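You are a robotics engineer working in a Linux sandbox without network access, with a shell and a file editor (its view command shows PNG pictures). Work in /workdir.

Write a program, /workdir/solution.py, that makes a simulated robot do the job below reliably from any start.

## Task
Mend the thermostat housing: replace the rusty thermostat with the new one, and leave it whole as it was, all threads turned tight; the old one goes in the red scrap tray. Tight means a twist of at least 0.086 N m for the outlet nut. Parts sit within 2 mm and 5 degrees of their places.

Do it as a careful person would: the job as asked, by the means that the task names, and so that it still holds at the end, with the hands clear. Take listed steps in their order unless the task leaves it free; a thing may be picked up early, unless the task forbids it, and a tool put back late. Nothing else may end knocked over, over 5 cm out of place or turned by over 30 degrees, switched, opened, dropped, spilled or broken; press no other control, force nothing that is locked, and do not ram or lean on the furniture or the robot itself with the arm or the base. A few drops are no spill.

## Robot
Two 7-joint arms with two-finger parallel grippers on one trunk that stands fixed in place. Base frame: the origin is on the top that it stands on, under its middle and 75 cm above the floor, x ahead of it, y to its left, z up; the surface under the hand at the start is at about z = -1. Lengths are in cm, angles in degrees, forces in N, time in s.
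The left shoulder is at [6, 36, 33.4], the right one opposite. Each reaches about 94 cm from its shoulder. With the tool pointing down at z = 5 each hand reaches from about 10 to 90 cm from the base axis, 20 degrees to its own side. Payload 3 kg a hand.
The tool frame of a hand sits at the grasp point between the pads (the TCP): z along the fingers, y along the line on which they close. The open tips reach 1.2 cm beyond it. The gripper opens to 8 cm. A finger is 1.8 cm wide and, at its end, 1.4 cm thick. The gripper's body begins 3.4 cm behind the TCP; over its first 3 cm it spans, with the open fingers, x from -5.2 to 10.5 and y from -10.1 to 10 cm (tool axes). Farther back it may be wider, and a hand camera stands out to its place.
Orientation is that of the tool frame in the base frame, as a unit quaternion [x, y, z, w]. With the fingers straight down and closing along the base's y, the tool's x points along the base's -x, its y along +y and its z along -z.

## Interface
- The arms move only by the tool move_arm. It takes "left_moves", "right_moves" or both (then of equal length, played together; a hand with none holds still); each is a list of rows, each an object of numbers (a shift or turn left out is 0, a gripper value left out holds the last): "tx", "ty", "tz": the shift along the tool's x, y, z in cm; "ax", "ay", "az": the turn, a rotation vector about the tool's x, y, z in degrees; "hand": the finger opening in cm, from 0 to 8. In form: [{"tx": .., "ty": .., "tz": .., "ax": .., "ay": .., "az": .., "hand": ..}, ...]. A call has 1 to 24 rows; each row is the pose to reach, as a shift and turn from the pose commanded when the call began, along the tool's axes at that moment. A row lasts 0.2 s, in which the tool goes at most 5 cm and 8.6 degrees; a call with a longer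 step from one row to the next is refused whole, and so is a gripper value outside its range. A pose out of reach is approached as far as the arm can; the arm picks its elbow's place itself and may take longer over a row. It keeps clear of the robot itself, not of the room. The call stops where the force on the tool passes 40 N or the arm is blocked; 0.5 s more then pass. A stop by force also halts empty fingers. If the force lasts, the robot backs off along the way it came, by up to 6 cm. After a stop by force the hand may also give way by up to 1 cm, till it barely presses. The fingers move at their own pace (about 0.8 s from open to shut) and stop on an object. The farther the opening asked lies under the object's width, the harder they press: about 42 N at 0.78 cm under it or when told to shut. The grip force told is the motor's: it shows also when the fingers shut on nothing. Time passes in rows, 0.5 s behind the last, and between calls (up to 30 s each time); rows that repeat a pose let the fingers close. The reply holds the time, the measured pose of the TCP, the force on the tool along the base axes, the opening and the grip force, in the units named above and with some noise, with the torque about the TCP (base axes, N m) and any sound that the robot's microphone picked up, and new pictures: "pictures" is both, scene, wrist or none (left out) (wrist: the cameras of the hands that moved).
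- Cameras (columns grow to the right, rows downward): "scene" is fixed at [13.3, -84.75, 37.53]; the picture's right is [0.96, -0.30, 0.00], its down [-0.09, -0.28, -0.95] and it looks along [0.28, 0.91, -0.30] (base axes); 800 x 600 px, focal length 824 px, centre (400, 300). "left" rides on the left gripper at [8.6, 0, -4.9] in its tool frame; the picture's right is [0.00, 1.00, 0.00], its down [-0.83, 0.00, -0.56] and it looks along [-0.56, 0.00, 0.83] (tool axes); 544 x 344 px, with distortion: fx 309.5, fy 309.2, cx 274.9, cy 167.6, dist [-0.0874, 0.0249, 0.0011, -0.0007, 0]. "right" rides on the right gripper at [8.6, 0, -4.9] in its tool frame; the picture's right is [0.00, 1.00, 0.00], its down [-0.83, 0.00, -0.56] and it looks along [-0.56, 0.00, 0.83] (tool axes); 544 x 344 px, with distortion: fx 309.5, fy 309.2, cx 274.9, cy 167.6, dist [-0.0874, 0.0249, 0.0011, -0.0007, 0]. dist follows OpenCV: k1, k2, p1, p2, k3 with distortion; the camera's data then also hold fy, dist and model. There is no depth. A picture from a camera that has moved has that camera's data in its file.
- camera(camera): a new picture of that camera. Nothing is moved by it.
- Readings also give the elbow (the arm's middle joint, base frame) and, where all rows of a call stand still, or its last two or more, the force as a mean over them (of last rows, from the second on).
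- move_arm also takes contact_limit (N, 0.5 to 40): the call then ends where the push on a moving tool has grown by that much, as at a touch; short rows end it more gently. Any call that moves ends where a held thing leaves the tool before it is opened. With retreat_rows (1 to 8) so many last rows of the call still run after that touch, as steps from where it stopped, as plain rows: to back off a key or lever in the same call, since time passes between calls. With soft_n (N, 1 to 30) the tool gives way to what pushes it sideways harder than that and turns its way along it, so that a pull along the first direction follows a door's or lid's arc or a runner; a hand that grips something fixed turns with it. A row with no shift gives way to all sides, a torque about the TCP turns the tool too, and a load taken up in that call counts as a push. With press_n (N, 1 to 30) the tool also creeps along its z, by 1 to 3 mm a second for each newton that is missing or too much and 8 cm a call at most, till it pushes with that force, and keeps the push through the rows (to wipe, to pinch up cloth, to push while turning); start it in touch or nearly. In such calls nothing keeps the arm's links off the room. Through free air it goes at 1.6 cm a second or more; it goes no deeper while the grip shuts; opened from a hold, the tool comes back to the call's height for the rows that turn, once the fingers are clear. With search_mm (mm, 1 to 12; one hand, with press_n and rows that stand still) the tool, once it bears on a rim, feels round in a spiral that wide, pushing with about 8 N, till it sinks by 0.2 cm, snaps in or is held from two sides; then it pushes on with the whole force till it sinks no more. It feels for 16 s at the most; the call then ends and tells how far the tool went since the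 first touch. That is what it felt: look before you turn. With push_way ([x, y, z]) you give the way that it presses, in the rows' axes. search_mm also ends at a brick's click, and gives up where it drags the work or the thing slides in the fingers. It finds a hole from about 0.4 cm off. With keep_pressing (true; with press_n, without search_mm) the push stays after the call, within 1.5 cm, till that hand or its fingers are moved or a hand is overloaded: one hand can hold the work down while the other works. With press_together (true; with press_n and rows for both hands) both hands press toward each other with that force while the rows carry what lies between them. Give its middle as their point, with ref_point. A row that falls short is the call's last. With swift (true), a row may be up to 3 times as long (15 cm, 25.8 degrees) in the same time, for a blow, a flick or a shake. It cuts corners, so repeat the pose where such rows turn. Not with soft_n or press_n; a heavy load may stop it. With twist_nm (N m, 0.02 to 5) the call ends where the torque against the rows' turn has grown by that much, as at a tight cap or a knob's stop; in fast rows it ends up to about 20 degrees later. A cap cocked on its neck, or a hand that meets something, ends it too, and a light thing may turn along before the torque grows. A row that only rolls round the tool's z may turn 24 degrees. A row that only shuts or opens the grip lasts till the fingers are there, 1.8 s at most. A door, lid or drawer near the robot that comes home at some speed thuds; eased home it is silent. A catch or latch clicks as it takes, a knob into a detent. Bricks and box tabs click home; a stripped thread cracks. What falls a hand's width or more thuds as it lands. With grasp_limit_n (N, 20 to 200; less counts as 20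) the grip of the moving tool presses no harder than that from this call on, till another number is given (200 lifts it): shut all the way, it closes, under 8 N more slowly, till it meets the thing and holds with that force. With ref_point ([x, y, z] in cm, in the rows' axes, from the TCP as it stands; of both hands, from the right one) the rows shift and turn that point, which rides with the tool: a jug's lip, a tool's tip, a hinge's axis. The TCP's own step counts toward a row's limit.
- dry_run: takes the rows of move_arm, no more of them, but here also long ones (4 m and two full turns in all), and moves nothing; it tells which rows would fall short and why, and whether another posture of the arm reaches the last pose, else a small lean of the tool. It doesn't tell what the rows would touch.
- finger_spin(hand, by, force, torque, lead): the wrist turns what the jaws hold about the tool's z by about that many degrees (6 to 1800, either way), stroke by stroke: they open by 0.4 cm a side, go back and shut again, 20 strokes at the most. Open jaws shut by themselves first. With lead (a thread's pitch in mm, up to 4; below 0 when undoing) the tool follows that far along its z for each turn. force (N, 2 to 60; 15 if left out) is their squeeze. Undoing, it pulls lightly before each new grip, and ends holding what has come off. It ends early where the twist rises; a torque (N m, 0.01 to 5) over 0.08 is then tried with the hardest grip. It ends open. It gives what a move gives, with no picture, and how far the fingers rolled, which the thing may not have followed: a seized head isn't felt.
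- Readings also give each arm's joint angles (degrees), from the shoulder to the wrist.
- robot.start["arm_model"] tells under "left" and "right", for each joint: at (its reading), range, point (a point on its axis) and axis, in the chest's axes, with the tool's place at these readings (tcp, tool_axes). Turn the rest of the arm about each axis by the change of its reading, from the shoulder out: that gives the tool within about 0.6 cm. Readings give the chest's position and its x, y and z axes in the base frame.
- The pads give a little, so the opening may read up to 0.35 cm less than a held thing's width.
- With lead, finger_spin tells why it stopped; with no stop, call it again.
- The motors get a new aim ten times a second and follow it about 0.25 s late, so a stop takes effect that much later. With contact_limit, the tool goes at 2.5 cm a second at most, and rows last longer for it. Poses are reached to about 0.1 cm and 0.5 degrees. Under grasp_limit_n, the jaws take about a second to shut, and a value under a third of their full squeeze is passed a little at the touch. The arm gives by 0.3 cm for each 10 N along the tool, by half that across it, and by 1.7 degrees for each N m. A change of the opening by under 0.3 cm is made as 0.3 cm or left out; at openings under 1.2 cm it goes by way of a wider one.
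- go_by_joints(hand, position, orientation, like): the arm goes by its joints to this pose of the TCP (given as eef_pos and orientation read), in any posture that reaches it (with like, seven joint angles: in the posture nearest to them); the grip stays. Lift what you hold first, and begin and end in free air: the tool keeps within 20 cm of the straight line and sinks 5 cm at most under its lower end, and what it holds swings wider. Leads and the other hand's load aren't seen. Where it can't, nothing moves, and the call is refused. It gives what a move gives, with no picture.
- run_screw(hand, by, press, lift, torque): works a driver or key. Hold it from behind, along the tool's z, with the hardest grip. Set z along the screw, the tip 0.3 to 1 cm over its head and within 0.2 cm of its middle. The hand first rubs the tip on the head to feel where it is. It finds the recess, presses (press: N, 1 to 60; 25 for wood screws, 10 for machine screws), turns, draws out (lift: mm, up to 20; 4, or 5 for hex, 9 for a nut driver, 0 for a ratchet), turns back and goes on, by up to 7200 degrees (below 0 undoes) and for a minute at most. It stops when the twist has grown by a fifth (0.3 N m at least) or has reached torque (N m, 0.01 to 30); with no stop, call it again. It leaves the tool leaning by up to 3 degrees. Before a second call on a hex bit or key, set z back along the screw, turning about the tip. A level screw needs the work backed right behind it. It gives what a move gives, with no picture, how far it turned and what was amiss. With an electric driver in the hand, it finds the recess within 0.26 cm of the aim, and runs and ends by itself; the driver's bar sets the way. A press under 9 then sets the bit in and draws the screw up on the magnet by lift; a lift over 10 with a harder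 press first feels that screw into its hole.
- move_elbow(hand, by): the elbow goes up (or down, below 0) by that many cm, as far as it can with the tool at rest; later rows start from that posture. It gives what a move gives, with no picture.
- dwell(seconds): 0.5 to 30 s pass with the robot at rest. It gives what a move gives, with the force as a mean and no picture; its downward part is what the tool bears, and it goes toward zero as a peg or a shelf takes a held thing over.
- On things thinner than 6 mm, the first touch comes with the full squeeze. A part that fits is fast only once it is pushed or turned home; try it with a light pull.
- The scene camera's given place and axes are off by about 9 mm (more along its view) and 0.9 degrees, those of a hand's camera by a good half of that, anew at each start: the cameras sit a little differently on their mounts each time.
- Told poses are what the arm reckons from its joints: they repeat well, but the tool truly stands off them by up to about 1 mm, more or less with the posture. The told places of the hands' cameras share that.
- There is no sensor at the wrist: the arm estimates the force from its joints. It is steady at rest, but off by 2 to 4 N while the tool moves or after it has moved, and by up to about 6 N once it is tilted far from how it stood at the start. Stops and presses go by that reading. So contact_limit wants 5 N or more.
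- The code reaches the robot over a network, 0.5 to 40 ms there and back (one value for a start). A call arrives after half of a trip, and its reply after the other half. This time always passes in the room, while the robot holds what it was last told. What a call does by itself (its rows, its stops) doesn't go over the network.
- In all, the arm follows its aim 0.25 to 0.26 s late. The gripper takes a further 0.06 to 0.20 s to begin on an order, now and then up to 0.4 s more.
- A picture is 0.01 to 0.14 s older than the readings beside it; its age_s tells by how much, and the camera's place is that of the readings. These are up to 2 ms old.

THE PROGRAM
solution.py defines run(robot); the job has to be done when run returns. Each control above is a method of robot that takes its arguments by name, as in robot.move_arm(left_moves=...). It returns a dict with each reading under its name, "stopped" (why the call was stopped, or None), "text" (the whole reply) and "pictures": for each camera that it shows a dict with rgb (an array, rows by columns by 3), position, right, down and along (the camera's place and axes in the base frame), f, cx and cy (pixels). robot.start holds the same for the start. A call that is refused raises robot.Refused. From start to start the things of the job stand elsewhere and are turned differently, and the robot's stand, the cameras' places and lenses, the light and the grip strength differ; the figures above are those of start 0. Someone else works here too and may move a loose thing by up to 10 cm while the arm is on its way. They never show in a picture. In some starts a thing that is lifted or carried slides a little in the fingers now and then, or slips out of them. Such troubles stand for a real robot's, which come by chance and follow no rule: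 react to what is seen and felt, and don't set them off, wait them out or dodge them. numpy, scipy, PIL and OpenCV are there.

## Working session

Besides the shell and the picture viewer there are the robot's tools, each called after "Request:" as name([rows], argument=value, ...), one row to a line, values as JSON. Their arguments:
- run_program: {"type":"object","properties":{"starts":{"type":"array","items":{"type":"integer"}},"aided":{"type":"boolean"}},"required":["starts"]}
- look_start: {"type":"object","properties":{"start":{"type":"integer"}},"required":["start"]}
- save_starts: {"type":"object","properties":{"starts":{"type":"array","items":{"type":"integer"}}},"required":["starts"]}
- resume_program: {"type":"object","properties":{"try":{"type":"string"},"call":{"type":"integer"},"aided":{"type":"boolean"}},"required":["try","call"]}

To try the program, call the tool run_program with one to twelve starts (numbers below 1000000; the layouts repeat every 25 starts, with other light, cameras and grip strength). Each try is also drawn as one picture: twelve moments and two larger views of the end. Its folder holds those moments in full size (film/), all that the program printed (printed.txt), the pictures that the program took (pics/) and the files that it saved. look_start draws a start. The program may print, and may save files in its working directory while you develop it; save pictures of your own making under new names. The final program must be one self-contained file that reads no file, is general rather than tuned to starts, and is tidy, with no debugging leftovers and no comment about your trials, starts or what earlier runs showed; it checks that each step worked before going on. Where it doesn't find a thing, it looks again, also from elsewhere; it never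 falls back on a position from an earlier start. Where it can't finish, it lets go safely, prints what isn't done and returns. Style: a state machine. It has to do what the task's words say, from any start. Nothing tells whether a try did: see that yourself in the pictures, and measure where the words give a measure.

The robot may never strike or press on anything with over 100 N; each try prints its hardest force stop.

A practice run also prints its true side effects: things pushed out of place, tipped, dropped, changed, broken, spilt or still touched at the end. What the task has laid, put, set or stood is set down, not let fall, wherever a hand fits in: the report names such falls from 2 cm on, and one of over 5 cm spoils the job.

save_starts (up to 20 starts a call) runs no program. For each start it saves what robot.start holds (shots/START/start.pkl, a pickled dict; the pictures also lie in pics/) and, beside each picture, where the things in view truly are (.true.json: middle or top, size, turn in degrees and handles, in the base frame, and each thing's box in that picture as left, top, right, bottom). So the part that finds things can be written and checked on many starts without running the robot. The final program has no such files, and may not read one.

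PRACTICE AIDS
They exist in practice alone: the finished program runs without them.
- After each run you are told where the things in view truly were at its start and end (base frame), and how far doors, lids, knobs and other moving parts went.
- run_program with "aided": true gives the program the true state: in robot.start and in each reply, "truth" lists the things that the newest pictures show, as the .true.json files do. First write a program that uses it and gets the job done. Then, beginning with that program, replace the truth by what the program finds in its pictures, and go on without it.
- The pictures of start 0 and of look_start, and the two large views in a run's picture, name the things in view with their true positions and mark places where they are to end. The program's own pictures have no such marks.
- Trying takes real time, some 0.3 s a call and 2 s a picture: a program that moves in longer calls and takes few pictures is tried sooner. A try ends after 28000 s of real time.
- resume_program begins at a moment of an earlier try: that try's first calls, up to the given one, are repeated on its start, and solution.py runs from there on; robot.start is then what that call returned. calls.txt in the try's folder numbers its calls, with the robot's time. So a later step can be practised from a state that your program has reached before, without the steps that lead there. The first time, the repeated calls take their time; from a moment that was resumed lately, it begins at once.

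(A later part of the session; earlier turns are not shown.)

```bash
cd /workdir; sed -i 's/short by/by/' runs/021*/log.txt; for s in 0 1 3 4 13 15; do echo "--- $s"; grep -v "settle\|move \[" runs/021_start$s/log.txt | awk '/dry:/{n++; if(n>2)next} !/dry:/{n=0} {print}' | tail -13 | head -11| cut -c1-190; done
```

```text
--- 0
 243    541   sees rusty thermostat False 0.06 [16.76 12.3  -0.63] 21.61 err [ 0.06 -0.1  -0.05] -0.4 tilt 0
 246    544   approach right [ 19.77   4.03  23.37 110.     0.  ] cost r1 q [ 59. -13.  12. 149.   5.  44. -42.]
 247    544    spot rusty thermostat 0.13 [ 5.   -0.16 -0.63] 21.48 0.0 err [-11.7  -12.56  -0.05] 0.5 tilt 0
 247    544   sees rusty thermostat False 0.42 [16.76 12.3  -0.63] 21.61 err [ 0.06 -0.1  -0.05] -0.4 tilt 0
 250    546   approach right [ 19.12  -1.09  31.37 100.     0.  ] cost r0 q [ 59. -31.  10. 151.   6.  58. -36.]
 251    546    spot rusty thermostat 0.13 [ 4.39 -0.46 -0.63] 21.84 0.0 err [-12.31 -12.86  -0.05] -0.2 tilt 0
 251    546   sees rusty thermostat False 0.27 [16.76 12.3  -0.63] 21.61 err [ 0.06 -0.1  -0.05] -0.4 tilt 0
 254    549   approach right [ 29.54   7.65  31.37 160.     0.  ] cost r1 q [ 63.  -8.  -1. 130.   0.  57. -99.]
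 255    549    spot rusty thermostat 0.18 [ 4.25  2.92 -0.62] 20.89 0.0 err [-12.45  -9.48  -0.04] -0.1 tilt 0
 255    549   sees rusty thermostat False 0.0 [16.76 12.3  -0.63] 21.61 err [ 0.06 -0.1  -0.05] -0.4 tilt 0
 255    549   TROUBLE in scrap_old the rusty thermostat is not to be seen
--- 1
 273    584   sees rusty thermostat False 0.08 [29.95 -6.88 -0.29] 21.1 err [-0.05  0.12 -0.01] 0.1 tilt 0
 276    587   approach right [ 38.61  -8.41  23.71 170.     0.  ] cost r1 q [  62.  -13.  -22.  148.   -7.   45. -125.]
 277    587    spot rusty thermostat 0.24 [30.07 -6.86 -0.22] 20.86 0.0 err [0.07 0.14 0.06] -0.1 tilt 0
 277    587   sees rusty thermostat False 0.37 [29.95 -6.88 -0.29] 21.1 err [-0.05  0.12 -0.01] 0.1 tilt 0
 280    591   approach right [ 32.31 -20.28  31.71 100.     0.  ] cost r1 q [ 42. -45. -11. 160.  -8.  64. -62.]
 281    591    spot rusty thermostat 0.21 [30.01 -7.15 -0.3 ] 20.92 0.0 err [ 0.01 -0.15 -0.02] -0.1 tilt 0
 281    591   sees rusty thermostat False 0.33 [29.95 -6.88 -0.29] 21.1 err [-0.05  0.12 -0.01] 0.1 tilt 0
 284    594   approach right [ 42.73 -11.54  31.71 160.     0.  ] cost r1 q [  59.  -19.  -24.  139.   -9.   58. -120.]
 285    594    spot rusty thermostat 0.24 [30.12 -6.89 -0.29] 19.92 0.0 err [ 0.12  0.11 -0.01] -0.1 tilt 0
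 285    594   sees rusty thermostat False 0.4 [29.95 -6.88 -0.29] 21.1 err [-0.05  0.12 -0.01] 0.1 tilt 0
 285    594   TROUBLE in scrap_old the rusty thermostat is not to be seen
--- 3
 342    632   approach right [22.93 10.86 13.41 65.44  0.1 ] cost r1 q [ 65.  11.   5. 138.  -2.  31.   6.]
 343    632   check_hold outlet 0.86 gap 3.2 fit [-0.01  0.    4.78] [-0.1 -0.2 -0.1] hold [-0.02  0.    4.78] err [ 0.04 -0.01  0.09] -0.1 tilt 0
 344    632   sees housing True 0.96 [22.93 10.89 -0.67] 45.67 err [0.   0.04 0.03] -0.3 tilt 0
 346    634   check_hold outlet 0.86 gap 3.2 fit [-0.01  0.01  4.76] [-0.1 -0.2 -0.2] hold [-0.02  0.    4.78] err [0.04 0.04 0.  ] -0.6 tilt 0
 347    634   sees housing True 0.91 [22.93 10.9  -0.67] 45.7 err [-0.    0.05  0.03] -0.3 tilt 0
 353    644  fit_nut ========= cpu 29
 356    646   approach right [32.73 -5.02 13.03 79.53  0.  ] cost r11 r8 l8 q [ 53.   0.  -4. 155.   1.  25. -31.]
 357    646   sees nut True 0.94 [32.76 -4.98 -0.67] 169.51 err [-0.04  0.02 -0.02] 0.5 tilt 0
 359    649    spot nut 0.8 [34.23 -9.97 -0.82] 172.95 0.0 err [ 0.03  0.03 -0.17] -0.1 tilt 0
 359    649   sees nut True 0.97 [34.23 -9.96 -0.82] 173.67 err [ 0.03  0.04 -0.17] 0.7 tilt 0
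 359    649    TROUBLE in approach no hand gets there
--- 4
  72    293   check_hold nut 1.0 gap 1.27 fit [0.08 0.01 1.56] [-0.2  0.4  0. ] hold [0.  0.  1.5] err [-0.12 -0.09  0.01] 0.3 tilt 0
  75    298   approach left [ 24.    -5.    13.18 -80.74   0.  ] cost l8 l7 q [ 53.   5.  13. 148.  -2.  27. -13.]
  77    300   check_hold nut 0.98 gap 1.27 fit [-0.03  0.04  1.63] [0.2 2.  0. ] hold [0.  0.  1.5] err [-0.02 -0.08  0.07] 0.4 tilt 0
  82    305   sees nut True 1.0 [23.95 -4.88 -0.52] -80.51 err [-0.05  0.02 -0.07] 0.5 tilt 0
  82    305  undo_nut ========= cpu 8
  83    305    dry: left hand would fall short: row 6, 7, 8 (row 6: the arm would meet the robot's body; by 2.7 cm and 0.0 degrees; another posture of the arm reaches the las
  84    305    dry: left hand would fall short: row 6, 7, 8 (row 6: the arm would meet the robot's body; by 2.6 cm and 0.0 degrees; another posture of the arm reaches the las
  84    305    take_up left
  88    310    dry: left hand would fall short: row 6, 7, 8 (row 6: the arm would meet the robot's body; by 2.7 cm and 0.0 degrees; another posture of the arm reaches the las
  89    310    dry: left hand would fall short: row 6, 7, 8 (row 6: the arm would meet the robot's body; by 2.6 cm and 0.0 degrees; another posture of the arm reaches the las
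  89    310    TROUBLE in approach no hand gets there
--- 13
  34     49    approach right [ 19.97  14.1   13.11 110.     0.  ] cost r0 q [ 59.  15.  15. 134.  -7.  32. -31.]
  36     50    sees housing True 0.77 [18.4  17.97 -0.89] 133.23 err [-0.16  0.1  -0.19] 0.2 tilt 0
  39     53    approach right [ 18.79  18.04  13.11 190.     0.  ] cost r1 q [  48.   22.   28.  126.  -17.   36. -102.]
  41     54    sees housing True 0.68 [18.45 17.89 -0.89] 132.72 err [-0.11  0.02 -0.19] -0.3 tilt 0
  41     54   calibrate 0.77 [-0.12  0.2  -0.39] [-0.01  0.12  0.09] [18.47 17.87 -0.71] err [-0.09  0.01 -0.01] 0.0 tilt 0
  41     54  make_room ========= cpu 6
  41     54  undo_nut ========= cpu 6
  42     54    dry: right hand would fall short: row 8 (row 8: the arm would meet the robot's body; by 0.0 cm and 6.0 degrees; no clear posture reaches the last pose from her
  42     54    take_up right
  46     62    dry: right hand would fall short: row 8 (row 8: the arm would meet the robot's body; by 0.0 cm and 5.0 degrees; no clear posture reaches the last pose from her
  46     62    TROUBLE in approach no hand gets there
--- 15
 249    548   sees housing True 0.66 [ 22.99 -14.95  -0.27] 27.88 err [ 0.04 -0.02  0.03] -0.1 tilt 0
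 253    552   grasp rusty thermostat 1.99 42.0 [0.02 0.   4.36] F [ 0.6 -0.4  2.1]
 255    555   check_hold rusty thermostat 0.71 gap 1.99 fit [0.04 0.05 4.29] [-0.8 -0.1  0. ] hold [0.02 0.   4.36] err [-0.02 -0.01 -0.01] -0.1 tilt 0
 258    558   approach left [ 20.39   4.98  13.39 -22.35  -0.16] cost l4 q [ 36. -12.  33. 166.  15.  24.  32.]
 259    558   sees scrap tray True 0.7 [20.62  7.23 -0.27] 77.84 err [-0.48  0.03  0.03] 89.8 tilt 0
 261    560   check_hold rusty thermostat 0.54 gap 1.99 fit [0.04 0.03 4.3 ] [-0.4 -0.  -0.1] hold [0.02 0.   4.36] err [0.01 0.02 0.03] -0.3 tilt 0
 266    565   sees rusty thermostat True 0.46 [20.14  4.85  0.13] 37.99 err [0.04 0.05 0.01] -0.0 tilt 0
 266    565  fit_new ========= cpu 21
 266    565    take_up right
 271    580     !! go_by_joints the right wrist leant on something, up to 91 N | hardest press of base, trunk or arm so far: 32 N | stops so far: 1 | stopped (right hand): the arm was blocke
 271    580     TROUBLE in take_up the arms cannot change places
```

```bash
cd /workdir && ls && ls src dev runs | head -150 && cat build.sh && wc -l src/*.py dev/*.py
```

```text
build.sh
dev
mont.py
pics
runs
shots
solution.py
src
start0
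view
dev:
aid.py
base0.py
dims.json
e1.py
e10.py
e11.py
e12.py
e13.py
e2.py
e3.py
e4.py
e5.py
e6.py
e7.py
e8.py
e9.py
geo.py
geofit.py
kin0.py
layouts.json
layouts.py
log.py
mount0.npy
off.py
v.py

runs:
004_start7
005_start0
006_start0
007_start0
008_start0
009_start0
010_start2
011_start0
012_start0
013_start0
014_start0
015_start0
016_start0
017_start0
018_start20
018_start45
019_start1
019_start13
019_start15
019_start21
019_start22
019_start23
019_start24
019_start3
019_start38
019_start4
019_start57
019_start7
020_start0
020_start3
021_start0
021_start1
021_start13
021_start15
021_start3
021_start4

src:
a_head.py
b_kin.py
c_arm.py
d_solid.py
e_parts.py
f_see.py
g_bench.py
h_hand.py
i_job.py
#!/bin/bash
# build.sh [final | RUN CALL]
cd /workdir
if [ "$1" = final ]; then cat src/*.py > solution.py
else cat src/*.py dev/log.py > solution.py
  [ -n "$2" ] && sed -i "s/^RESUME = None/RESUME = ('$1', $2)/" solution.py
fi
python -c "exec(open('solution.py').read())" && wc -l solution.py
    14 src/a_head.py
   147 src/b_kin.py
   124 src/c_arm.py
   127 src/d_solid.py
    46 src/e_parts.py
   241 src/f_see.py
   213 src/g_bench.py
   181 src/h_hand.py
   217 src/i_job.py
    29 dev/aid.py
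    83 dev/base0.py
    20 dev/e1.py
    24 dev/e10.py
    45 dev/e11.py
    15 dev/e12.py
    21 dev/e13.py
    16 dev/e2.py
    19 dev/e3.py
    15 dev/e4.py
    15 dev/e5.py
    41 dev/e6.py
    51 dev/e7.py
    40 dev/e8.py
    14 dev/e9.py
    47 dev/geo.py
    55 dev/geofit.py
    28 dev/kin0.py
     1 dev/layouts.py
   109 dev/log.py
    41 dev/off.py
     9 dev/v.py
  2048 total
```

```bash
cd /workdir && cat src/a_head.py src/b_kin.py src/c_arm.py src/d_solid.py
```

```text
"""Replace the rusty thermostat of a thermostat housing.

Lengths are in cm and angles in degrees. A tool pose is (x, y, z, yaw, tilt): the fingers point down at tilt 0,
the hand camera looks along the yaw, and the tilt is about the line on which the fingers close.
"""
from collections import Counter, namedtuple
from enum import Enum, auto
from functools import cache

import cv2
import numpy as np
from scipy import ndimage
from scipy.spatial import ConvexHull
from scipy.spatial.transform import Rotation


# ---------------------------------------------------------------- the robot's shape

SIDES = {'left': 1.0, 'right': -1.0}
SHOULDER = (6.0, 36.0)
LINKS = [(0, 33.4, 0), (0, 0, -90), (0, 31.6, 90), (8.25, 0, 90), (-8.25, 38.4, -90), (0, 0, 90), (8.8, 20.7, 90)]
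JOINT_SIGN = np.array([1, 1, 1, -1, 1, -1, 1.0])
JOINT_ZERO = np.array([0, 0, 0, 0, 0, 180, 180.0])
JOINT_LOW = np.array([-164, -99, -164, 6, -164, -33, -209.0])
JOINT_HIGH = np.array([164, 99, 164, 174, 164, 179, 119.0])
# Capsules as (link, one end, other end, radius); link 7 is the tool frame.
ARM_CAPSULES = [
    (0, (-10, 0, 0), (-2, 0, 1), 9.5), (0, (0, 0, 6), (0, 0, 20), 6.8),
    (1, (0, -1, -10), (0, -5, 0), 6.0), (1, (0, -7, 0), (0, 7, 0), 6.0),
    (2, (0, 0, 5), (0, -10, 1), 6.0), (2, (0, -12, 0), (0, -22, 0), 6.0),
    (3, (1, 0, -7), (8.25, 4, 0), 5.6), (4, (0, 0, -5.5), (0, 0, 5.5), 5.5), (4, (0, 0, 4), (-8.25, 8, 0), 5.6),
    (5, (0, 0, -28), (0, 0, -21), 5.6), (5, (0, 3, -18), (0, 5, -16), 4.5), (5, (0, 8, -13), (0, 9, -5), 3.2),
    (5, (0, 8, 0), (0, 0, 0), 4.8), (6, (4, 0, 0), (8.8, 0, 0), 4.8), (6, (8.8, 4, 0), (8.8, -6, 0), 4.6),
    (7, (3, 0, -12.5), (6, 0, -12.5), 3.0), (7, (0, -7.7, -9.2), (0, 7.7, -9.2), 3.0),
    (7, (0, -8, -5.6), (0, 8, -5.6), 2.3), (7, (8.7, 0, -5.3), (8.7, 0, -5.3), 2.0)]
MAST_CAPSULES = [((0, 0, 1), (0, 0, 5), 5.0), ((-8, 0, 10), (4.3, 0, 10), 2.8), ((0, 0, 11), (-14, 0, 80), 1.8)]


def heading(angle):
    """The level unit vector(s) at this angle from the base's x."""
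    angle = np.radians(angle)
    return np.stack([np.cos(angle), np.sin(angle)], -1)


def bearing(vector):
    return np.degrees(np.arctan2(vector[..., 1], vector[..., 0]))


def wrap(angle, period=360.0):
    return (angle + period / 2) % period - period / 2


def turn_z(angle):
    c, s = heading(angle)
    return np.array([[c, -s, 0], [s, c, 0], [0, 0, 1.0]])


def tool_axes(pose):
    """Rotation matrices of tool poses."""
    pose = np.asarray(pose, float)
    yaw, tilt = np.radians(pose[..., 3]), np.radians(pose[..., 4])
    c, s, ct, st = np.cos(yaw), np.sin(yaw), np.cos(tilt), np.sin(tilt)
    return np.stack([np.stack([-c * ct, -s * ct, st], -1), np.stack([-s, c, 0 * c], -1),
                     np.stack([-c * st, -s * st, -ct], -1)], -1)


def pose_of(frame):
    """The tool pose nearest to a frame."""
    return np.array([*frame[:3, 3], bearing(frame[:, 1]) - 90, np.degrees(np.arctan2(frame[2, 0], -frame[2, 2]))])


def link_frames(joints, side):
    """Frames of the links 0 to 7 for any batch of joint angles. The left arm is the right one's mirror image."""
    angles = np.radians(np.asarray(joints) * JOINT_SIGN + JOINT_ZERO)
    frame = np.zeros(angles.shape[:-1] + (4, 4)) + np.diag([1, -SIDES[side], 1, 1])
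    frame[..., :2, 3] = SHOULDER[0], SIDES[side] * SHOULDER[1]
    frames = [frame]
    for i, (a, d, twist) in enumerate(LINKS):
        c, s = np.cos(angles[..., i]), np.sin(angles[..., i])
        ct, st = heading(twist)
        step = np.zeros_like(frame)
        step[..., :3, 0] = np.stack([c, s * ct, s * st], -1)
        step[..., :3, 1] = np.stack([-s, c * ct, c * st], -1)
        step[..., :3, 2] = 0, -st, ct
        step[..., :, 3] = a, -st * d, ct * d, 1
        frame = frame @ step
        frames.append(frame)
    frames[-1] = frames[-1] * [1, -SIDES[side], 1, 1]
    return np.stack(frames, -3)


def roll_out(joints, paths, side):
    """Joint angles along each of a batch of tool paths, and how far the tool falls short on them."""
    joints = np.tile(np.asarray(joints, float), (len(paths), 1))
    wanted = tool_axes(paths)
    track, short = [], []
    for k in range(paths.shape[1]):
        for attempt in range(3):
            frames = link_frames(joints, side)
            tool = frames[:, 7]
            turn = 0.5 * np.cross(tool[:, :3, :3], wanted[:, k], axis=1).sum(2)
            error = np.concatenate([(paths[:, k, :3] - tool[:, :3, 3]) / 30, turn], 1)
            if attempt == 2:
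                break
            axes = frames[:, 1:, :3, 2] * (-SIDES[side] * JOINT_SIGN)[:, None]
            levers = np.cross(axes, tool[:, None, :3, 3] - frames[:, 1:, :3, 3]) / 30
            columns = np.concatenate([levers, axes], 2)
            gram = columns.transpose(0, 2, 1) @ columns + 1e-3 * np.eye(6)
            step = np.degrees(columns @ np.linalg.solve(gram, error[..., None]))[..., 0]
            joints = np.clip(joints + np.clip(step, -25, 25), JOINT_LOW, JOINT_HIGH)
        track.append(joints)
        short.append(30 * np.linalg.norm(error, axis=1))
    return np.stack(track, 1), np.stack(short, 1)


def capsule_balls(capsules):
    """Rows of (link, x, y, z, radius) that fill the capsules."""
    balls = []
    for link, a, b, radius in capsules:
        count = 1 + int(np.ceil(np.linalg.norm(np.subtract(a, b)) / (1.3 * radius)))
        balls += [(link, *point, radius) for point in np.linspace(a, b, count)]
    return np.array(balls)


ARM_BALLS = capsule_balls([c for c in ARM_CAPSULES if c[0] >= 3])


def ball_centres(frames, balls=ARM_BALLS):
    own = frames[..., balls[:, 0].astype(int), :3, :]
    return np.einsum('...nij,nj->...ni', own[..., :3], balls[:, 1:4]) + own[..., 3]


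def placed_capsules(joints, side, last_link=7):
    frames = link_frames(joints, side)
    return [(frames[link, :3] @ (*a, 1), frames[link, :3] @ (*b, 1), radius)
            for link, a, b, radius in ARM_CAPSULES if link <= last_link]


def capsule_distance(points, capsules):
    """Distance from each point to the nearest of the capsules."""
    nearest = np.full(points.shape[:-1], np.inf)
    for a, b, radius in capsules:
        along, offset = np.subtract(b, a), points - a
        share = np.clip(offset @ along / (along @ along + 1e-9), 0, 1)
        offset = offset - share[..., None] * along
        nearest = np.minimum(nearest, np.sqrt(np.einsum('...i,...i', offset, offset)) - radius)
    return nearest


def self_clearance(track, side, other_joints):
    """How far an arm stays from the mast, the other arm and its own column."""
    other = 'left' if side == 'right' else 'right'
    frames = link_frames(track, side)
    centres = ball_centres(frames)
    gaps = capsule_distance(centres, MAST_CAPSULES + placed_capsules(other_joints, other)) - ARM_BALLS[:, 4]
    outer = ARM_BALLS[:, 0] >= 6
    own = capsule_distance(centres[..., outer, :], placed_capsules(np.zeros(7), side, 0))
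    shoulder = frames[..., 1, :3, :]
    local = np.einsum('...ij,...ni->...nj', shoulder[..., :3], centres[..., outer, :] - shoulder[..., None, :, 3])
    own = np.minimum(own, capsule_distance(local, [c[1:] for c in ARM_CAPSULES if c[0] == 1]))
    return np.minimum(gaps.min(-1), (own - ARM_BALLS[outer, 4]).min(-1)), centres


# ---------------------------------------------------------------- driving one arm

class Trouble(Exception):
    """A step did not work."""


def raised(pose, by):
    return np.add(pose, (0, 0, by, 0, 0))


def turned(pose, by):
    return np.add(pose, (0, 0, 0, by, 0))


def subdivide(path, step, turn):
    """The poses after the first one along a path, no more than step and turn apart."""
    poses = []
    for a, b in zip(path[:-1], path[1:]):
        change = np.subtract(b, a)
        count = max(np.linalg.norm(change[:3]) / step, np.linalg.norm(change[3:]) / turn)
        poses += list(np.linspace(a, b, 1 + max(1, int(np.ceil(count - 1e-6))))[1:])
    return poses


class Arm:
    """One arm: its newest readings and the pose it was last told to take."""

    def __init__(self, robot, side):
        self.robot, self.side, self.sign = robot, side, SIDES[side]
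        self.mount, self.table_colour = np.zeros(6), None
        self.read(robot.start)
        self.adopt()

    def read(self, reply):
        self.reply = reply
        self.position = np.array(reply[self.side + '_eef_pos'])
        self.axes = Rotation.from_quat(reply[self.side + '_orientation']).as_matrix()
        self.frame = np.vstack([np.column_stack([self.axes, self.position]), (0, 0, 0, 1)])
        self.joints = np.array(reply[self.side + '_joint angles'])
        self.gap = reply[self.side + '_finger_gap']
        self.force = np.array(reply[self.side + '_wrist_force'])
        self.twist = reply[self.side + '_ft_torque'][2]
        return reply['stopped']

    def stands_at(self, pose, distance, angle):
        miss = Rotation.from_matrix(self.axes.T @ tool_axes(pose)).magnitude()
        return np.linalg.norm(self.position - pose[:3]) < distance and np.degrees(miss) < angle

    def adopt(self):
        """Go on from where the tool stands."""
        self.aim = self.position, self.axes
        self.pose = pose_of(self.frame)

    def rows(self, poses):
        position, axes = self.aim
        rows, before = [], np.zeros(3)
        for pose in poses:
            turn = Rotation.from_matrix(axes.T @ tool_axes(pose)).as_rotvec(degrees=True)
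            long_way = turn * (1 - 360 / max(np.linalg.norm(turn), 1e-9))
            before = min(turn, long_way, key=lambda option: np.linalg.norm(option - before))
            values = [*(axes.T @ (pose[:3] - position)), *before]
            rows.append(dict(zip(('tx', 'ty', 'tz', 'ax', 'ay', 'az'), (round(float(v), 4) for v in values))))
        return rows

    def play(self, poses, openings=None, **options):
        """Go through the poses, a row each. Returns why the arm stopped, or None."""
        for first in range(0, len(poses), 24):
            part = np.array(poses[first:first + 24])
            rows = self.rows(part)
            for row, opening in zip(rows, (openings or [])[first:]):
                row['hand'] = float(opening)
            stopped = self.read(self.robot.move_arm(**{self.side + '_moves': rows}, **options))
            if not stopped and not self.stands_at(part[-1], 1.5, 4.0):
                stopped = 'fell short'
            if stopped:
                self.adopt()
                return stopped
            self.pose = part[-1]
            self.aim = self.pose[:3], tool_axes(self.pose)
        return None

    def move(self, *path, opening=None, step=4.0, **options):
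        """Go along a path on which nothing is expected to stop the tool."""
        path = np.array([self.pose, *path])
        path[1:, 3] -= 360 * np.round((path[1, 3] - path[0, 3]) / 360)
        poses = subdivide(path, step, 7.5)
        stopped = self.play(poses, None if opening is None else [opening] * len(poses), **options)
        if stopped:
            raise Trouble(f'the {self.side} arm stopped: {stopped}')

    def settle(self, pose, tolerance):
        """Go to a pose in free air and take out what the tool misses it by."""
        self.move(pose, step=1.0)
        for _ in range(8):
            miss = self.position - pose[:3]
            if np.linalg.norm(miss * (1, 1, 0.4)) < tolerance and self.stands_at(pose, 1.0, 0.6):
                break
            self.aim = self.aim[0] + 0.6 * miss, self.aim[1] if self.stands_at(pose, 1.0, 0.6) else self.axes
            self.move(pose)

    def jaws(self, opening, limit=200):
        self.move(self.pose, opening=opening, grasp_limit_n=limit)
        return self.gap

    def reaches(self, path):
        try:
            reply = self.robot.dry_run(**{self.side + '_moves': self.rows(path)})
        except self.robot.Refused:
            return False
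        return 'fall short' not in reply['text']

    def take_posture(self, joints):
        """Go to these joint angles through free air. Returns whether that worked."""
        tool = link_frames(joints, self.side)[7]
        try:
            stopped = self.read(self.robot.go_by_joints(
                hand=self.side, position=tool[:3, 3].tolist(), like=[float(angle) for angle in joints],
                orientation=Rotation.from_matrix(tool[:3, :3]).as_quat().tolist()))
        except self.robot.Refused:
            return False
        self.adopt()
        return not stopped


# ---------------------------------------------------------------- the things' shapes

def frame_at(position, yaw=0.0):
    frame = np.eye(4)
    frame[:3, :3], frame[:3, 3] = turn_z(yaw), position
    return frame


def nudge(change):
    """The frame of a shift and a rotation vector in radians."""
    frame = frame_at(change[:3])
    frame[:3, :3] = Rotation.from_rotvec(change[3:]).as_matrix()
    return frame


def carried(frame, points):
    return points @ frame[:3, :3].T + frame[:3, 3]


def within(frame, points):
    return (points - frame[:3, 3]) @ frame[:3, :3]


def angle_between(frame, other):
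    return np.degrees(np.arccos(np.clip((np.trace(frame[:3, :3].T @ other[:3, :3]) - 1) / 2, -1, 1)))


class Solid:
    """A convex piece of one paint. Only the outline of a crisp one is measured."""

    def __init__(self, paint, corners, crisp=True):
        self.paint, self.corners, self.crisp = paint, np.asarray(corners, float), crisp
        self.faces = np.unique(ConvexHull(self.corners).equations.round(5), axis=0)
        self.centre = self.corners.mean(0)
        self.radius = np.linalg.norm(self.corners - self.centre, axis=1).max()

    def hit(self, origin, rays):
        """How far each unit ray goes before it meets the solid."""
        lengths = np.full(len(rays), np.inf)
        toward = self.centre - origin
        near = rays @ toward > np.sqrt(max(toward @ toward - self.radius ** 2, 0))
        if near.any():
            slope = rays[near] @ self.faces[:, :3].T + 1e-12
            reach = -(self.faces[:, :3] @ origin + self.faces[:, 3]) / slope
            enter, leave = np.where(slope < 0, reach, 0).max(1), np.where(slope > 0, reach, np.inf).min(1)
            lengths[near] = np.where(enter < leave, enter, np.inf)
        return lengths


def rings(profile, sides):
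    around = heading(np.arange(sides) * 360 / sides)
    return np.concatenate([np.column_stack([radius * around, np.full(sides, z)]) for radius, z in profile])


def post(paint, *profile, at=(0, 0), sides=24, crisp=True):
    """An upright solid from (radius, height) pairs."""
    return Solid(paint, rings(profile, sides) + (*at, 0), crisp)


def spout(paint, *profile, angle, height, crisp=True):
    """A level solid from (radius, distance from the middle) pairs."""
    return Solid(paint, carried(frame_at((0, 0, height), angle), rings(profile, 16)[:, [2, 1, 0]]), crisp)


def block(paint, xs, ys, zs, crisp=True):
    return Solid(paint, [(x, y, z) for x in xs for y in ys for z in zs], crisp)


BULK_WAYS = np.vstack([rings(heading(np.array([0, 27, 60])), 8), (0, 0, 1)])

# How high over a thing's bottom the fingertips stand, how wide it is there, and how far the jaws open for it.
Grip = namedtuple('Grip', 'tips width opening')


class Thing:
    """Something rigid, the parts that it bears, and the frame in which it was last known to be."""

    def __init__(self, name, solids, frame=None, period=360, grip=None):
        self.name, self.own_solids, self.frame, self.period, self.grip = name, solids, frame, period, grip
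        self.bear({})

    def bear(self, parts):
        """From now on it bears these parts, each in a frame relative to its own."""
        self.parts = parts
        self.solids = self.own_solids + [Solid(solid.paint, carried(frame, solid.corners), solid.crisp)
                                         for part, frame in parts.items() for solid in part.solids]
        self.corners = np.vstack([solid.corners for solid in self.solids])
        self.radius = np.linalg.norm(self.corners[:, :2], axis=1).max()
        self.bulk = (self.corners @ BULK_WAYS.T).max(0)

    def distance(self, points):
        """Roughly how far the points are from it."""
        local = within(self.frame, points)
        distances = np.linalg.norm(local, axis=-1) - self.bulk.max()
        near = distances < 12
        distances[near] = (local[near] @ BULK_WAYS.T - self.bulk).max(-1)
        return distances

    @property
    def top(self):
        return carried(self.frame, self.corners)[:, 2].max()

    @property
    def place(self):
        return self.frame[:3, 3]

    @property
    def yaw(self):
        return bearing(self.frame[:, 0])

    @property
    def lean(self):
        return np.degrees(np.arccos(np.clip(self.frame[2, 2], -1, 1)))


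def first_hits(things, origin, targets):
    """For the rays toward the targets: the solids that they may meet, which one each meets (-1: none), and where."""
    rays = targets - origin
    rays /= np.linalg.norm(rays, axis=1, keepdims=True)
    solids, lengths = [], [np.full(len(rays), 1e6)]
    for thing in things:
        local = within(thing.frame, origin), rays @ thing.frame[:3, :3]
        solids += thing.solids
        lengths += [solid.hit(*local) for solid in thing.solids]
    return solids, np.argmin(lengths, 0) - 1, origin + np.min(lengths, 0)[:, None] * rays
```

```bash
cd /workdir && cat src/e_parts.py src/f_see.py
```

```text
STUD_ANGLES = np.array([0.0, 120.0, 240.0])
STUDS = 5.0 * heading(STUD_ANGLES)
THERMOSTAT_SEAT, OUTLET_SEAT, NUT_SEAT, STUD_TOP = 2.2, 5.2, 7.2, 8.3
PITCH, THREAD_TURNS = 0.125, 6
TRAY_FLOOR = 0.4
NUT_PINCH, NUT_SLACK = 1.1, 1.85
NUT_IN_JAWS = np.array([[-1, 0, 0, 0], [0, 1, 0, 0], [0, 0, -1, 1.5], [0, 0, 0, 1.0]])
ROUND = 1


def webs(paint, zs):
    corners = block(paint, (3.3, 4.3), (-0.3, 0.3), zs).corners
    return [Solid(paint, corners @ turn_z(angle).T, crisp=False) for angle in STUD_ANGLES]


def thermostat_solids(metal, rubber):
    return [post(metal, (1.4, 0), (1.4, 2.6), crisp=False), post(rubber, (2.7, 2.6), (2.7, 2.83), sides=36),
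            post(metal, (2.37, 2.83), (2.37, 2.85), sides=36), post(metal, (1.0, 2.83), (1.0, 3.9), (0.82, 4.1))]


def finger_solids(gap):
    solids = []
    for ys in np.outer([1, -1], gap / 2 + np.array([0, 0.4, 0.94, 1.43, 2.2])):
        solids += [block('black', (-0.87, 0.87), ys[:2], (-3, 1), crisp=False),
                   block('black', (-0.87, 0.87), ys[1:3], (-3, 1)), block('grey', (-0.87, 0.87), ys[2:4], (-0.6, 1)),
                   block('grey', (-1, 1), ys[2::2], (-3, -0.6), crisp=False)]
    return solids


HOUSING = [block('grey', (-4.4, 6.2), (-6.5, 6.5), (0, 0.65)), post('grey', (3.47, 0.65), (3.47, 5.2), sides=36),
           spout('grey', (1.41, 3), (1.41, 7.5), angle=180, height=2.8),
           spout('grey', (0.9, 3), (0.9, 8), angle=-60, height=2.8),
           spout('brass', (1.0, 3.3), (1.0, 4.6), angle=60, height=2.8, crisp=False),
           spout('green', (0.75, 4.6), (0.75, 6.62), angle=60, height=2.8), *webs('grey', (0.65, 4.8)),
           *(post('grey', (0.92, 0.65), (0.92, 5.2), at=stud) for stud in STUDS),
           *(post('grey', (0.39, 5.2), (0.39, 8.1), (0.26, STUD_TOP), at=stud, sides=16) for stud in STUDS)]
OUTLET = [post('black', (3.49, 0), (3.49, 0.6), sides=36), post('black', (2.45, 0.6), (2.45, 1.7)),
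          post('black', (1.6, 1.7), (1.6, 5.5)), post('black', (1.71, 5.5), (1.59, 6)), *webs('black', (0, 1.2)),
          *(post('black', (0.92, 0), (0.92, 2), at=stud) for stud in STUDS)]
NUT = [post('brass', (0.85, 0), (0.85, 0.12)),
       Solid('brass', np.vstack([rings([(0.75, 0.12), (0.75, 1.0)], 6), rings([(0.62, 1.1)], 18)]))]
TRAY = [Solid('red', np.vstack([rings([(0.6, 0), (1.2, 3)], 12) + (x, y, 0) for x in (-6.3, 6.3) for y in (-4.3, 4.3)]))]
LEAFLET = [Solid('plain', [(x, y, z) for y in (-21, 21) for x, z in ((0, 0), (0.3, 0), (13.6, 26.5))]),
           block('plain', (0.3, 19.3), (-21, 21), (0, 0.3), crisp=False)]


# ---------------------------------------------------------------- seeing

# Mean and spread of log(red / green), log(blue / green) and log brightness, each relative to the blue table top.
PAINTS = {
    'table': ((0.0, 0.0, -0.1), (0.06, 0.055, 0.5)),
    'grey': ((0.20, -0.24, 0.45), (0.06, 0.07, 0.40)),
    'black': ((0.19, -0.20, -0.9), (0.08, 0.09, 0.45)),
    'brass': ((0.38, -0.85, 0.25), (0.08, 0.22, 0.5)),
    'rust': ((0.75, -0.7, -0.15), (0.18, 0.2, 0.5)),
    'green': ((-0.85, -0.85, 0.0), (0.35, 0.25, 0.5)),
    'red': ((1.4, -0.25, -0.4), (0.35, 0.15, 0.55))}
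MOUNT_LEEWAY = np.array([0.4, 0.4, 0.8, 0.008, 0.008, 0.008])


class Picture:
    """A hand camera's picture, with the odds of each paint at each pixel."""

    def __init__(self, shot, arm, body):
        self.arm = arm
        self.told = frame_at(shot['position'])
        self.told[:3, :3] = np.column_stack([shot['right'], shot['down'], shot['along']])
        self.focus, self.centre = np.array([shot['f'], shot['fy']]), np.array([shot['cx'], shot['cy']])
        self.distortion = shot['dist']
        self.fingers = Thing('fingers', finger_solids(arm.gap), arm.frame)
        self.rgb = cv2.GaussianBlur(np.float32(shot['rgb']), (0, 0), 0.7)
        red, green, blue = np.moveaxis(np.log(self.rgb + 4), 2, 0)
        colour = np.stack([red - green, blue - green, (red + green + blue) / 3], -1)
        known = arm.table_colour
        blueness = np.percentile((blue - red)[green > 3.5], 88) if known is None else known[1] - known[0]
        bluish = (blue - red > blueness - 0.15) & (green > 3.5)
        if known is None or bluish.mean() > 0.03:
            arm.table_colour = np.median(colour[bluish], 0)
        colour -= arm.table_colour
        odds = [(1 + (((colour - np.float32(mean)) / np.float32(spread)) ** 2).sum(2) / 8) ** -5.5 / np.prod(spread)
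                for mean, spread in PAINTS.values()]
        self.odds = dict(zip(PAINTS, np.float32(odds / (sum(odds) + 1e-3))))
        self.odds['plain'] = self.odds['grey'] + self.odds['black']
        self.clear = np.ones(self.rgb.shape[:2], np.float32)
        ball = rings([(0.5, -1), (1.1, -0.4), (1.1, 0.4), (0.5, 1)], 8)
        for a, b, radius in body:
            self.hide(np.vstack([a + radius * ball, b + radius * ball]))
        self.beside_robot = self.clear > 0
        for solid in self.fingers.solids:
            self.hide(carried(arm.frame, solid.corners * (1, 1, 1.3)))

    def hide(self, corners):
        corners = corners[within(self.frame, corners)[:, 2] > 1]
        if len(corners):
            cv2.fillConvexPoly(self.clear, cv2.convexHull(np.int32(self.pixels(corners))), 0)

    @property
    def frame(self):
        return self.told @ nudge(self.arm.mount)

    def pixels(self, points):
        local = within(self.frame, points)
        x, y = np.moveaxis(local[..., :2] / np.maximum(local[..., 2:], 0.1), -1, 0)
        k1, k2, p1, p2, _ = self.distortion
        r2 = np.minimum(x * x + y * y, 2)
        scale = 1 + k1 * r2 + k2 * r2 * r2 + 2 * (p1 * np.clip(y, -2, 2) + p2 * np.clip(x, -2, 2))
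        return np.stack([x * scale + p2 * r2, y * scale + p1 * r2], -1) * self.focus + self.centre

    def shows(self, points, margin=4):
        pixels = self.pixels(points)
        inside = np.clip(pixels, margin, np.subtract(self.rgb.shape[1::-1], 1 + margin))
        return (pixels == inside).all(-1) & self.beside_robot[np.int32(inside[..., 1]), np.int32(inside[..., 0])]

    def outline(self, thing, others, spacing):
        """Points on a thing's visible outline, the step of one pixel outward at each, and the paint inside."""
        camera = self.frame
        points, steps, owners = [np.zeros((0, 3))], [np.zeros((0, 3))], []
        for index, solid in enumerate(thing.solids):
            corners = carried(thing.frame, solid.corners)
            local = within(camera, corners)
            if not solid.crisp or local[:, 2].min() < 0.5:
                continue
            flat = local[:, :2] / local[:, 2:] * self.focus
            hull = cv2.convexHull(np.float32(flat), returnPoints=False)[:, 0]
            after = np.roll(hull, -1)
            lengths = np.minimum(np.linalg.norm(flat[after] - flat[hull], axis=1), 600)
            along = np.interp(np.arange(0.5, lengths.sum(), spacing), np.r_[0, lengths.cumsum()], range(len(hull) + 1))
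            edge = along.astype(int)
            tangents = corners[after[edge]] - corners[hull[edge]]
            found = corners[hull[edge]] + (along - edge)[:, None] * tangents
            outward = np.cross(tangents, found - camera[:3, 3])
            size = within(camera, found)[:, 2:] / self.focus[0]
            points.append(found)
            steps.append(size * outward / np.linalg.norm(outward, axis=1, keepdims=True))
            owners += [index] * len(found)
        points, steps, owners = np.concatenate(points), np.concatenate(steps), np.array(owners, int)
        seen = self.shows(points)
        points, steps, owners = points[seen], steps[seen], owners[seen]
        targets = np.concatenate([points + offset * steps for offset in (-0.5, 0.5, 2.5)])
        solids, met, _ = first_hits([thing, *others], camera[:3, 3], targets)
        paints = np.array([solid.paint for solid in solids] + [''])
        inner, outer, beyond = met.reshape(3, -1)
        keep = (inner == owners) & (paints[outer] != paints[owners]) & (paints[beyond] == paints[outer])
        return points[keep], steps[keep], paints[owners[keep]]

    def edges(self, points, steps, paints, reach):
        """How many pixels outward of each outline point the picture has its edge, and how sure that is."""
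        offsets = np.arange(-reach - 3, reach + 4)
        where = np.float32(self.pixels(points[:, None] + offsets[:, None] * steps[:, None]))
        colours = cv2.remap(self.rgb, where, None, cv2.INTER_LINEAR, borderMode=cv2.BORDER_REPLICATE)
        odds = np.zeros(where.shape[:2])
        for paint in set(paints):
            odds[paints == paint] = cv2.remap(self.odds[paint], where[paints == paint], None, cv2.INTER_LINEAR)
        slope = np.linalg.norm(colours[:, 3:-1] - colours[:, 1:-3], axis=2)
        before, here, after = slope[:, :-2], slope[:, 1:-1], slope[:, 2:]
        inside, outside = np.maximum(odds[:, :-6], odds[:, 1:-5]), np.minimum(odds[:, 5:-1], odds[:, 6:])
        sure = (here > before) * (here >= after) * here / (here + 10) * np.clip(1.5 * (inside - outside), 0, 1)
        best = np.arange(len(points)), np.argmax(sure / (1 + (offsets[3:-3] / reach) ** 2), 1)
        shift = 0.5 * (after - before)[best] / np.maximum((2 * here - before - after)[best], 1e-3)
        return offsets[3:-3][best[1]] + np.clip(shift, -0.5, 0.5), sure[best]


def align(pictures, thing, others, freedom=(0,) * 6, calibrate=False, reaches=(10, 6, 4, 3, 2)):
    """Move a thing till its outline lies on the pictures' edges. Returns the share that does.

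    The freedom is how far it may shift and turn, along the base's axes. Calibrating also moves the camera's mount.
    """
    arm = pictures[0].arm
    frame, pivot = thing.frame, frame_at(thing.place)
    leeway = np.r_[freedom[:3], np.radians(freedom[3:]), MOUNT_LEEWAY * calibrate]
    change, share = np.r_[np.zeros(6), arm.mount * calibrate], 0.0
    for reach in reaches:
        rows, misses, weights, slack = [], [], [], []
        for picture in pictures:
            jobs = [(thing, [*others, picture.fingers], 1)] + [(picture.fingers, [], 0)] * calibrate
            for measured, hiding, moves in jobs:
                points, steps, paints = picture.outline(measured, hiding, 3.0)
                if len(points):
                    miss, sure = picture.edges(points, steps, paints, reach)
                    gain = steps / (steps ** 2).sum(1, keepdims=True)
                    own = gain @ picture.frame[:3, :3]
                    rows.append(np.hstack([moves * gain, moves * np.cross(points - pivot[:3, 3], gain),
                                           -own, -np.cross(within(picture.frame, points), own)]))
                    misses.append(miss)
                    weights.append(sure)
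                    slack.append(1.0 + 0.04 * np.linalg.norm(gain, axis=1))
        if sum(map(len, rows)) < 10:
            return 0.0
        rows, misses, weights = np.concatenate(rows), np.concatenate(misses), np.concatenate(weights)
        wanted, scaled, left = misses + rows @ change, rows * leeway, misses
        for scale in reach * np.array([1, 0.5, 0.3, 0.3]):
            weighted = scaled.T * weights / (1 + (left / scale) ** 2) ** 2 / 2.0
            change = leeway * np.linalg.solve(weighted @ scaled + np.eye(12), weighted @ wanted)
            left = wanted - rows @ change
        share = np.mean((abs(left) < np.concatenate(slack)) & (weights > 0.15))
        thing.frame = pivot @ nudge(change[:6]) @ np.linalg.inv(pivot) @ frame
        if calibrate:
            arm.mount = change[6:]
    return share


def plan_view(pictures, points, paints):
    """The odds of each paint at a grid of points, over all the pictures that show them."""
    total, count = [0.015] * len(paints), 0.1
    for picture in pictures:
        where = np.float32(picture.pixels(points))
        shown = cv2.remap(picture.clear, where, None, cv2.INTER_NEAREST)
        total = [known + shown * cv2.remap(picture.odds[paint], where, None, cv2.INTER_LINEAR)
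                 for known, paint in zip(total, paints)]
        count = count + shown
    return [known / count for known in total]


def probes(thing, eye, ground):
    """Points on a thing and on the ground round it as seen from the eye, and their paints."""
    corners = carried(thing.frame, thing.corners)
    floor = corners[:, 2].min()
    shadow = (eye + (corners - eye) * (eye[2] - floor) / (eye[2] - corners[:, 2:]))[:, :2]
    margin = 0.16 * np.ptp(shadow, axis=0)
    xs, ys = np.linspace(shadow.min(0) - margin, shadow.max(0) + margin, 30).T
    targets = np.stack([*np.meshgrid(xs, ys), np.full((30, 30), floor)], -1).reshape(-1, 3)
    solids, met, points = first_hits([thing], eye, targets)
    away, nearest = ndimage.distance_transform_edt(met.reshape(30, 30) < 0, return_indices=True)
    heights = points.reshape(30, 30, 3)[tuple(nearest)].reshape(-1, 3)[:, 2:]
    keep = (away.ravel() < 3.2) & (away.ravel() != 1)
    points = eye + (targets - eye) * (eye[2] - heights) / (eye[2] - floor)
    return points[keep], [solids[index].paint if index >= 0 else ground for index in met[keep]]


def likely_frames(pictures, thing, frames, span, cell, ground, count):
    """The best matches of a thing's paints among the frames, each shifted by up to span in x and y."""
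    centre = frames[0][:3, 3]
    eye = pictures[0].frame[:3, 3] if len(pictures) == 1 else centre + (0, 0, 200)
    sets = [probes(Thing(thing.name, thing.solids, frame), eye, ground) for frame in frames]
    sets = [(np.int32(np.round((points - centre) / (cell, cell, 2 * cell))), paints) for points, paints in sets]
    pad = max(abs(cells[:, :2]).max() for cells, _ in sets)
    half = np.int32(np.divide(span, cell))
    grid = np.stack(np.meshgrid(*(cell * np.arange(-n - pad, n + pad + 1) for n in half), 0, indexing='ij'), -1)
    wanted = {(level, paint) for cells, paints in sets for level, paint in zip(cells[:, 2], paints)}
    layers = {}
    for level in {level for level, _ in wanted}:
        keys = [key for key in wanted if key[0] == level]
        points = grid[:, :, 0] + centre + (0, 0, 2 * cell * level)
        layers.update(zip(keys, plan_view(pictures, points, [paint for _, paint in keys])))
    scores = []
    for cells, paints in sets:
        sums = {paint: np.zeros(2 * half + 1, np.float32) for paint in set(paints)}
        for (i, j, level), paint in zip(cells + (pad, pad, 0), paints):
            sums[paint] += layers[level, paint][i:i + 2 * half[0] + 1, j:j + 2 * half[1] + 1]
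        scores.append(np.average([np.log(0.05 + total / paints.count(paint)) for paint, total in sums.items()], 0,
                                 [min(paints.count(paint), 8) for paint in sums]))
    scores, found = np.array(scores), []
    for _ in range(count):
        k, i, j = np.unravel_index(scores.argmax(), scores.shape)
        found.append((np.exp(scores[k, i, j]), frame_at((*cell * ((i, j) - half), 0)) @ frames[k]))
        for layer, frame in zip(scores, frames):
            if angle_between(frame, frames[k]) < 35:
                cv2.circle(layer, (int(j), int(i)), int(0.6 * thing.radius / cell), -9, -1)
    return found


def spot(pictures, thing, frames, span, others=(), ground='table', count=8):
    """Put a thing where its paints and its outline match best. Returns how well they do."""
    cell, results = 0.25 * thing.radius ** 0.5, []
    for score, thing.frame in likely_frames(pictures, thing, frames, span, cell, ground, count):
        if not results or score > 0.7 * results[0][1]:
            share = align(pictures, thing, others, (2, 2, 0.3, 0, 0, 10), reaches=(10, 6, 4, 3))
            results.append((share * score, score, thing.frame))
    match, _, thing.frame = max(results, key=lambda result: result[0])
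    return match


def seat_camera(pictures):
    """Find roughly how the camera sits on its mount, from the fingers that it shows."""
    arm, fingers = pictures[0].arm, pictures[0].fingers
    shifts = np.mgrid[-1.4:1.5:0.1, -1.4:1.5:0.1, -2.4:2.5:0.15].reshape(3, -1).T
    points, steps, paints = pictures[0].outline(fingers, [], 12)
    scores = np.zeros(len(shifts))
    for point, step, paint in zip(points, steps, paints):
        moved = point - shifts @ pictures[0].frame[:3, :3].T
        where = np.float32(pictures[0].pixels(np.stack([moved - 3 * step, moved + 3 * step])))
        for picture in pictures:
            inside, outside = cv2.remap(picture.odds[paint], where, None, cv2.INTER_LINEAR, None, cv2.BORDER_REPLICATE)
            scores += inside * (1.2 - outside)
    arm.mount = np.r_[arm.mount[:3] + shifts[scores.argmax()], np.zeros(3)]
```

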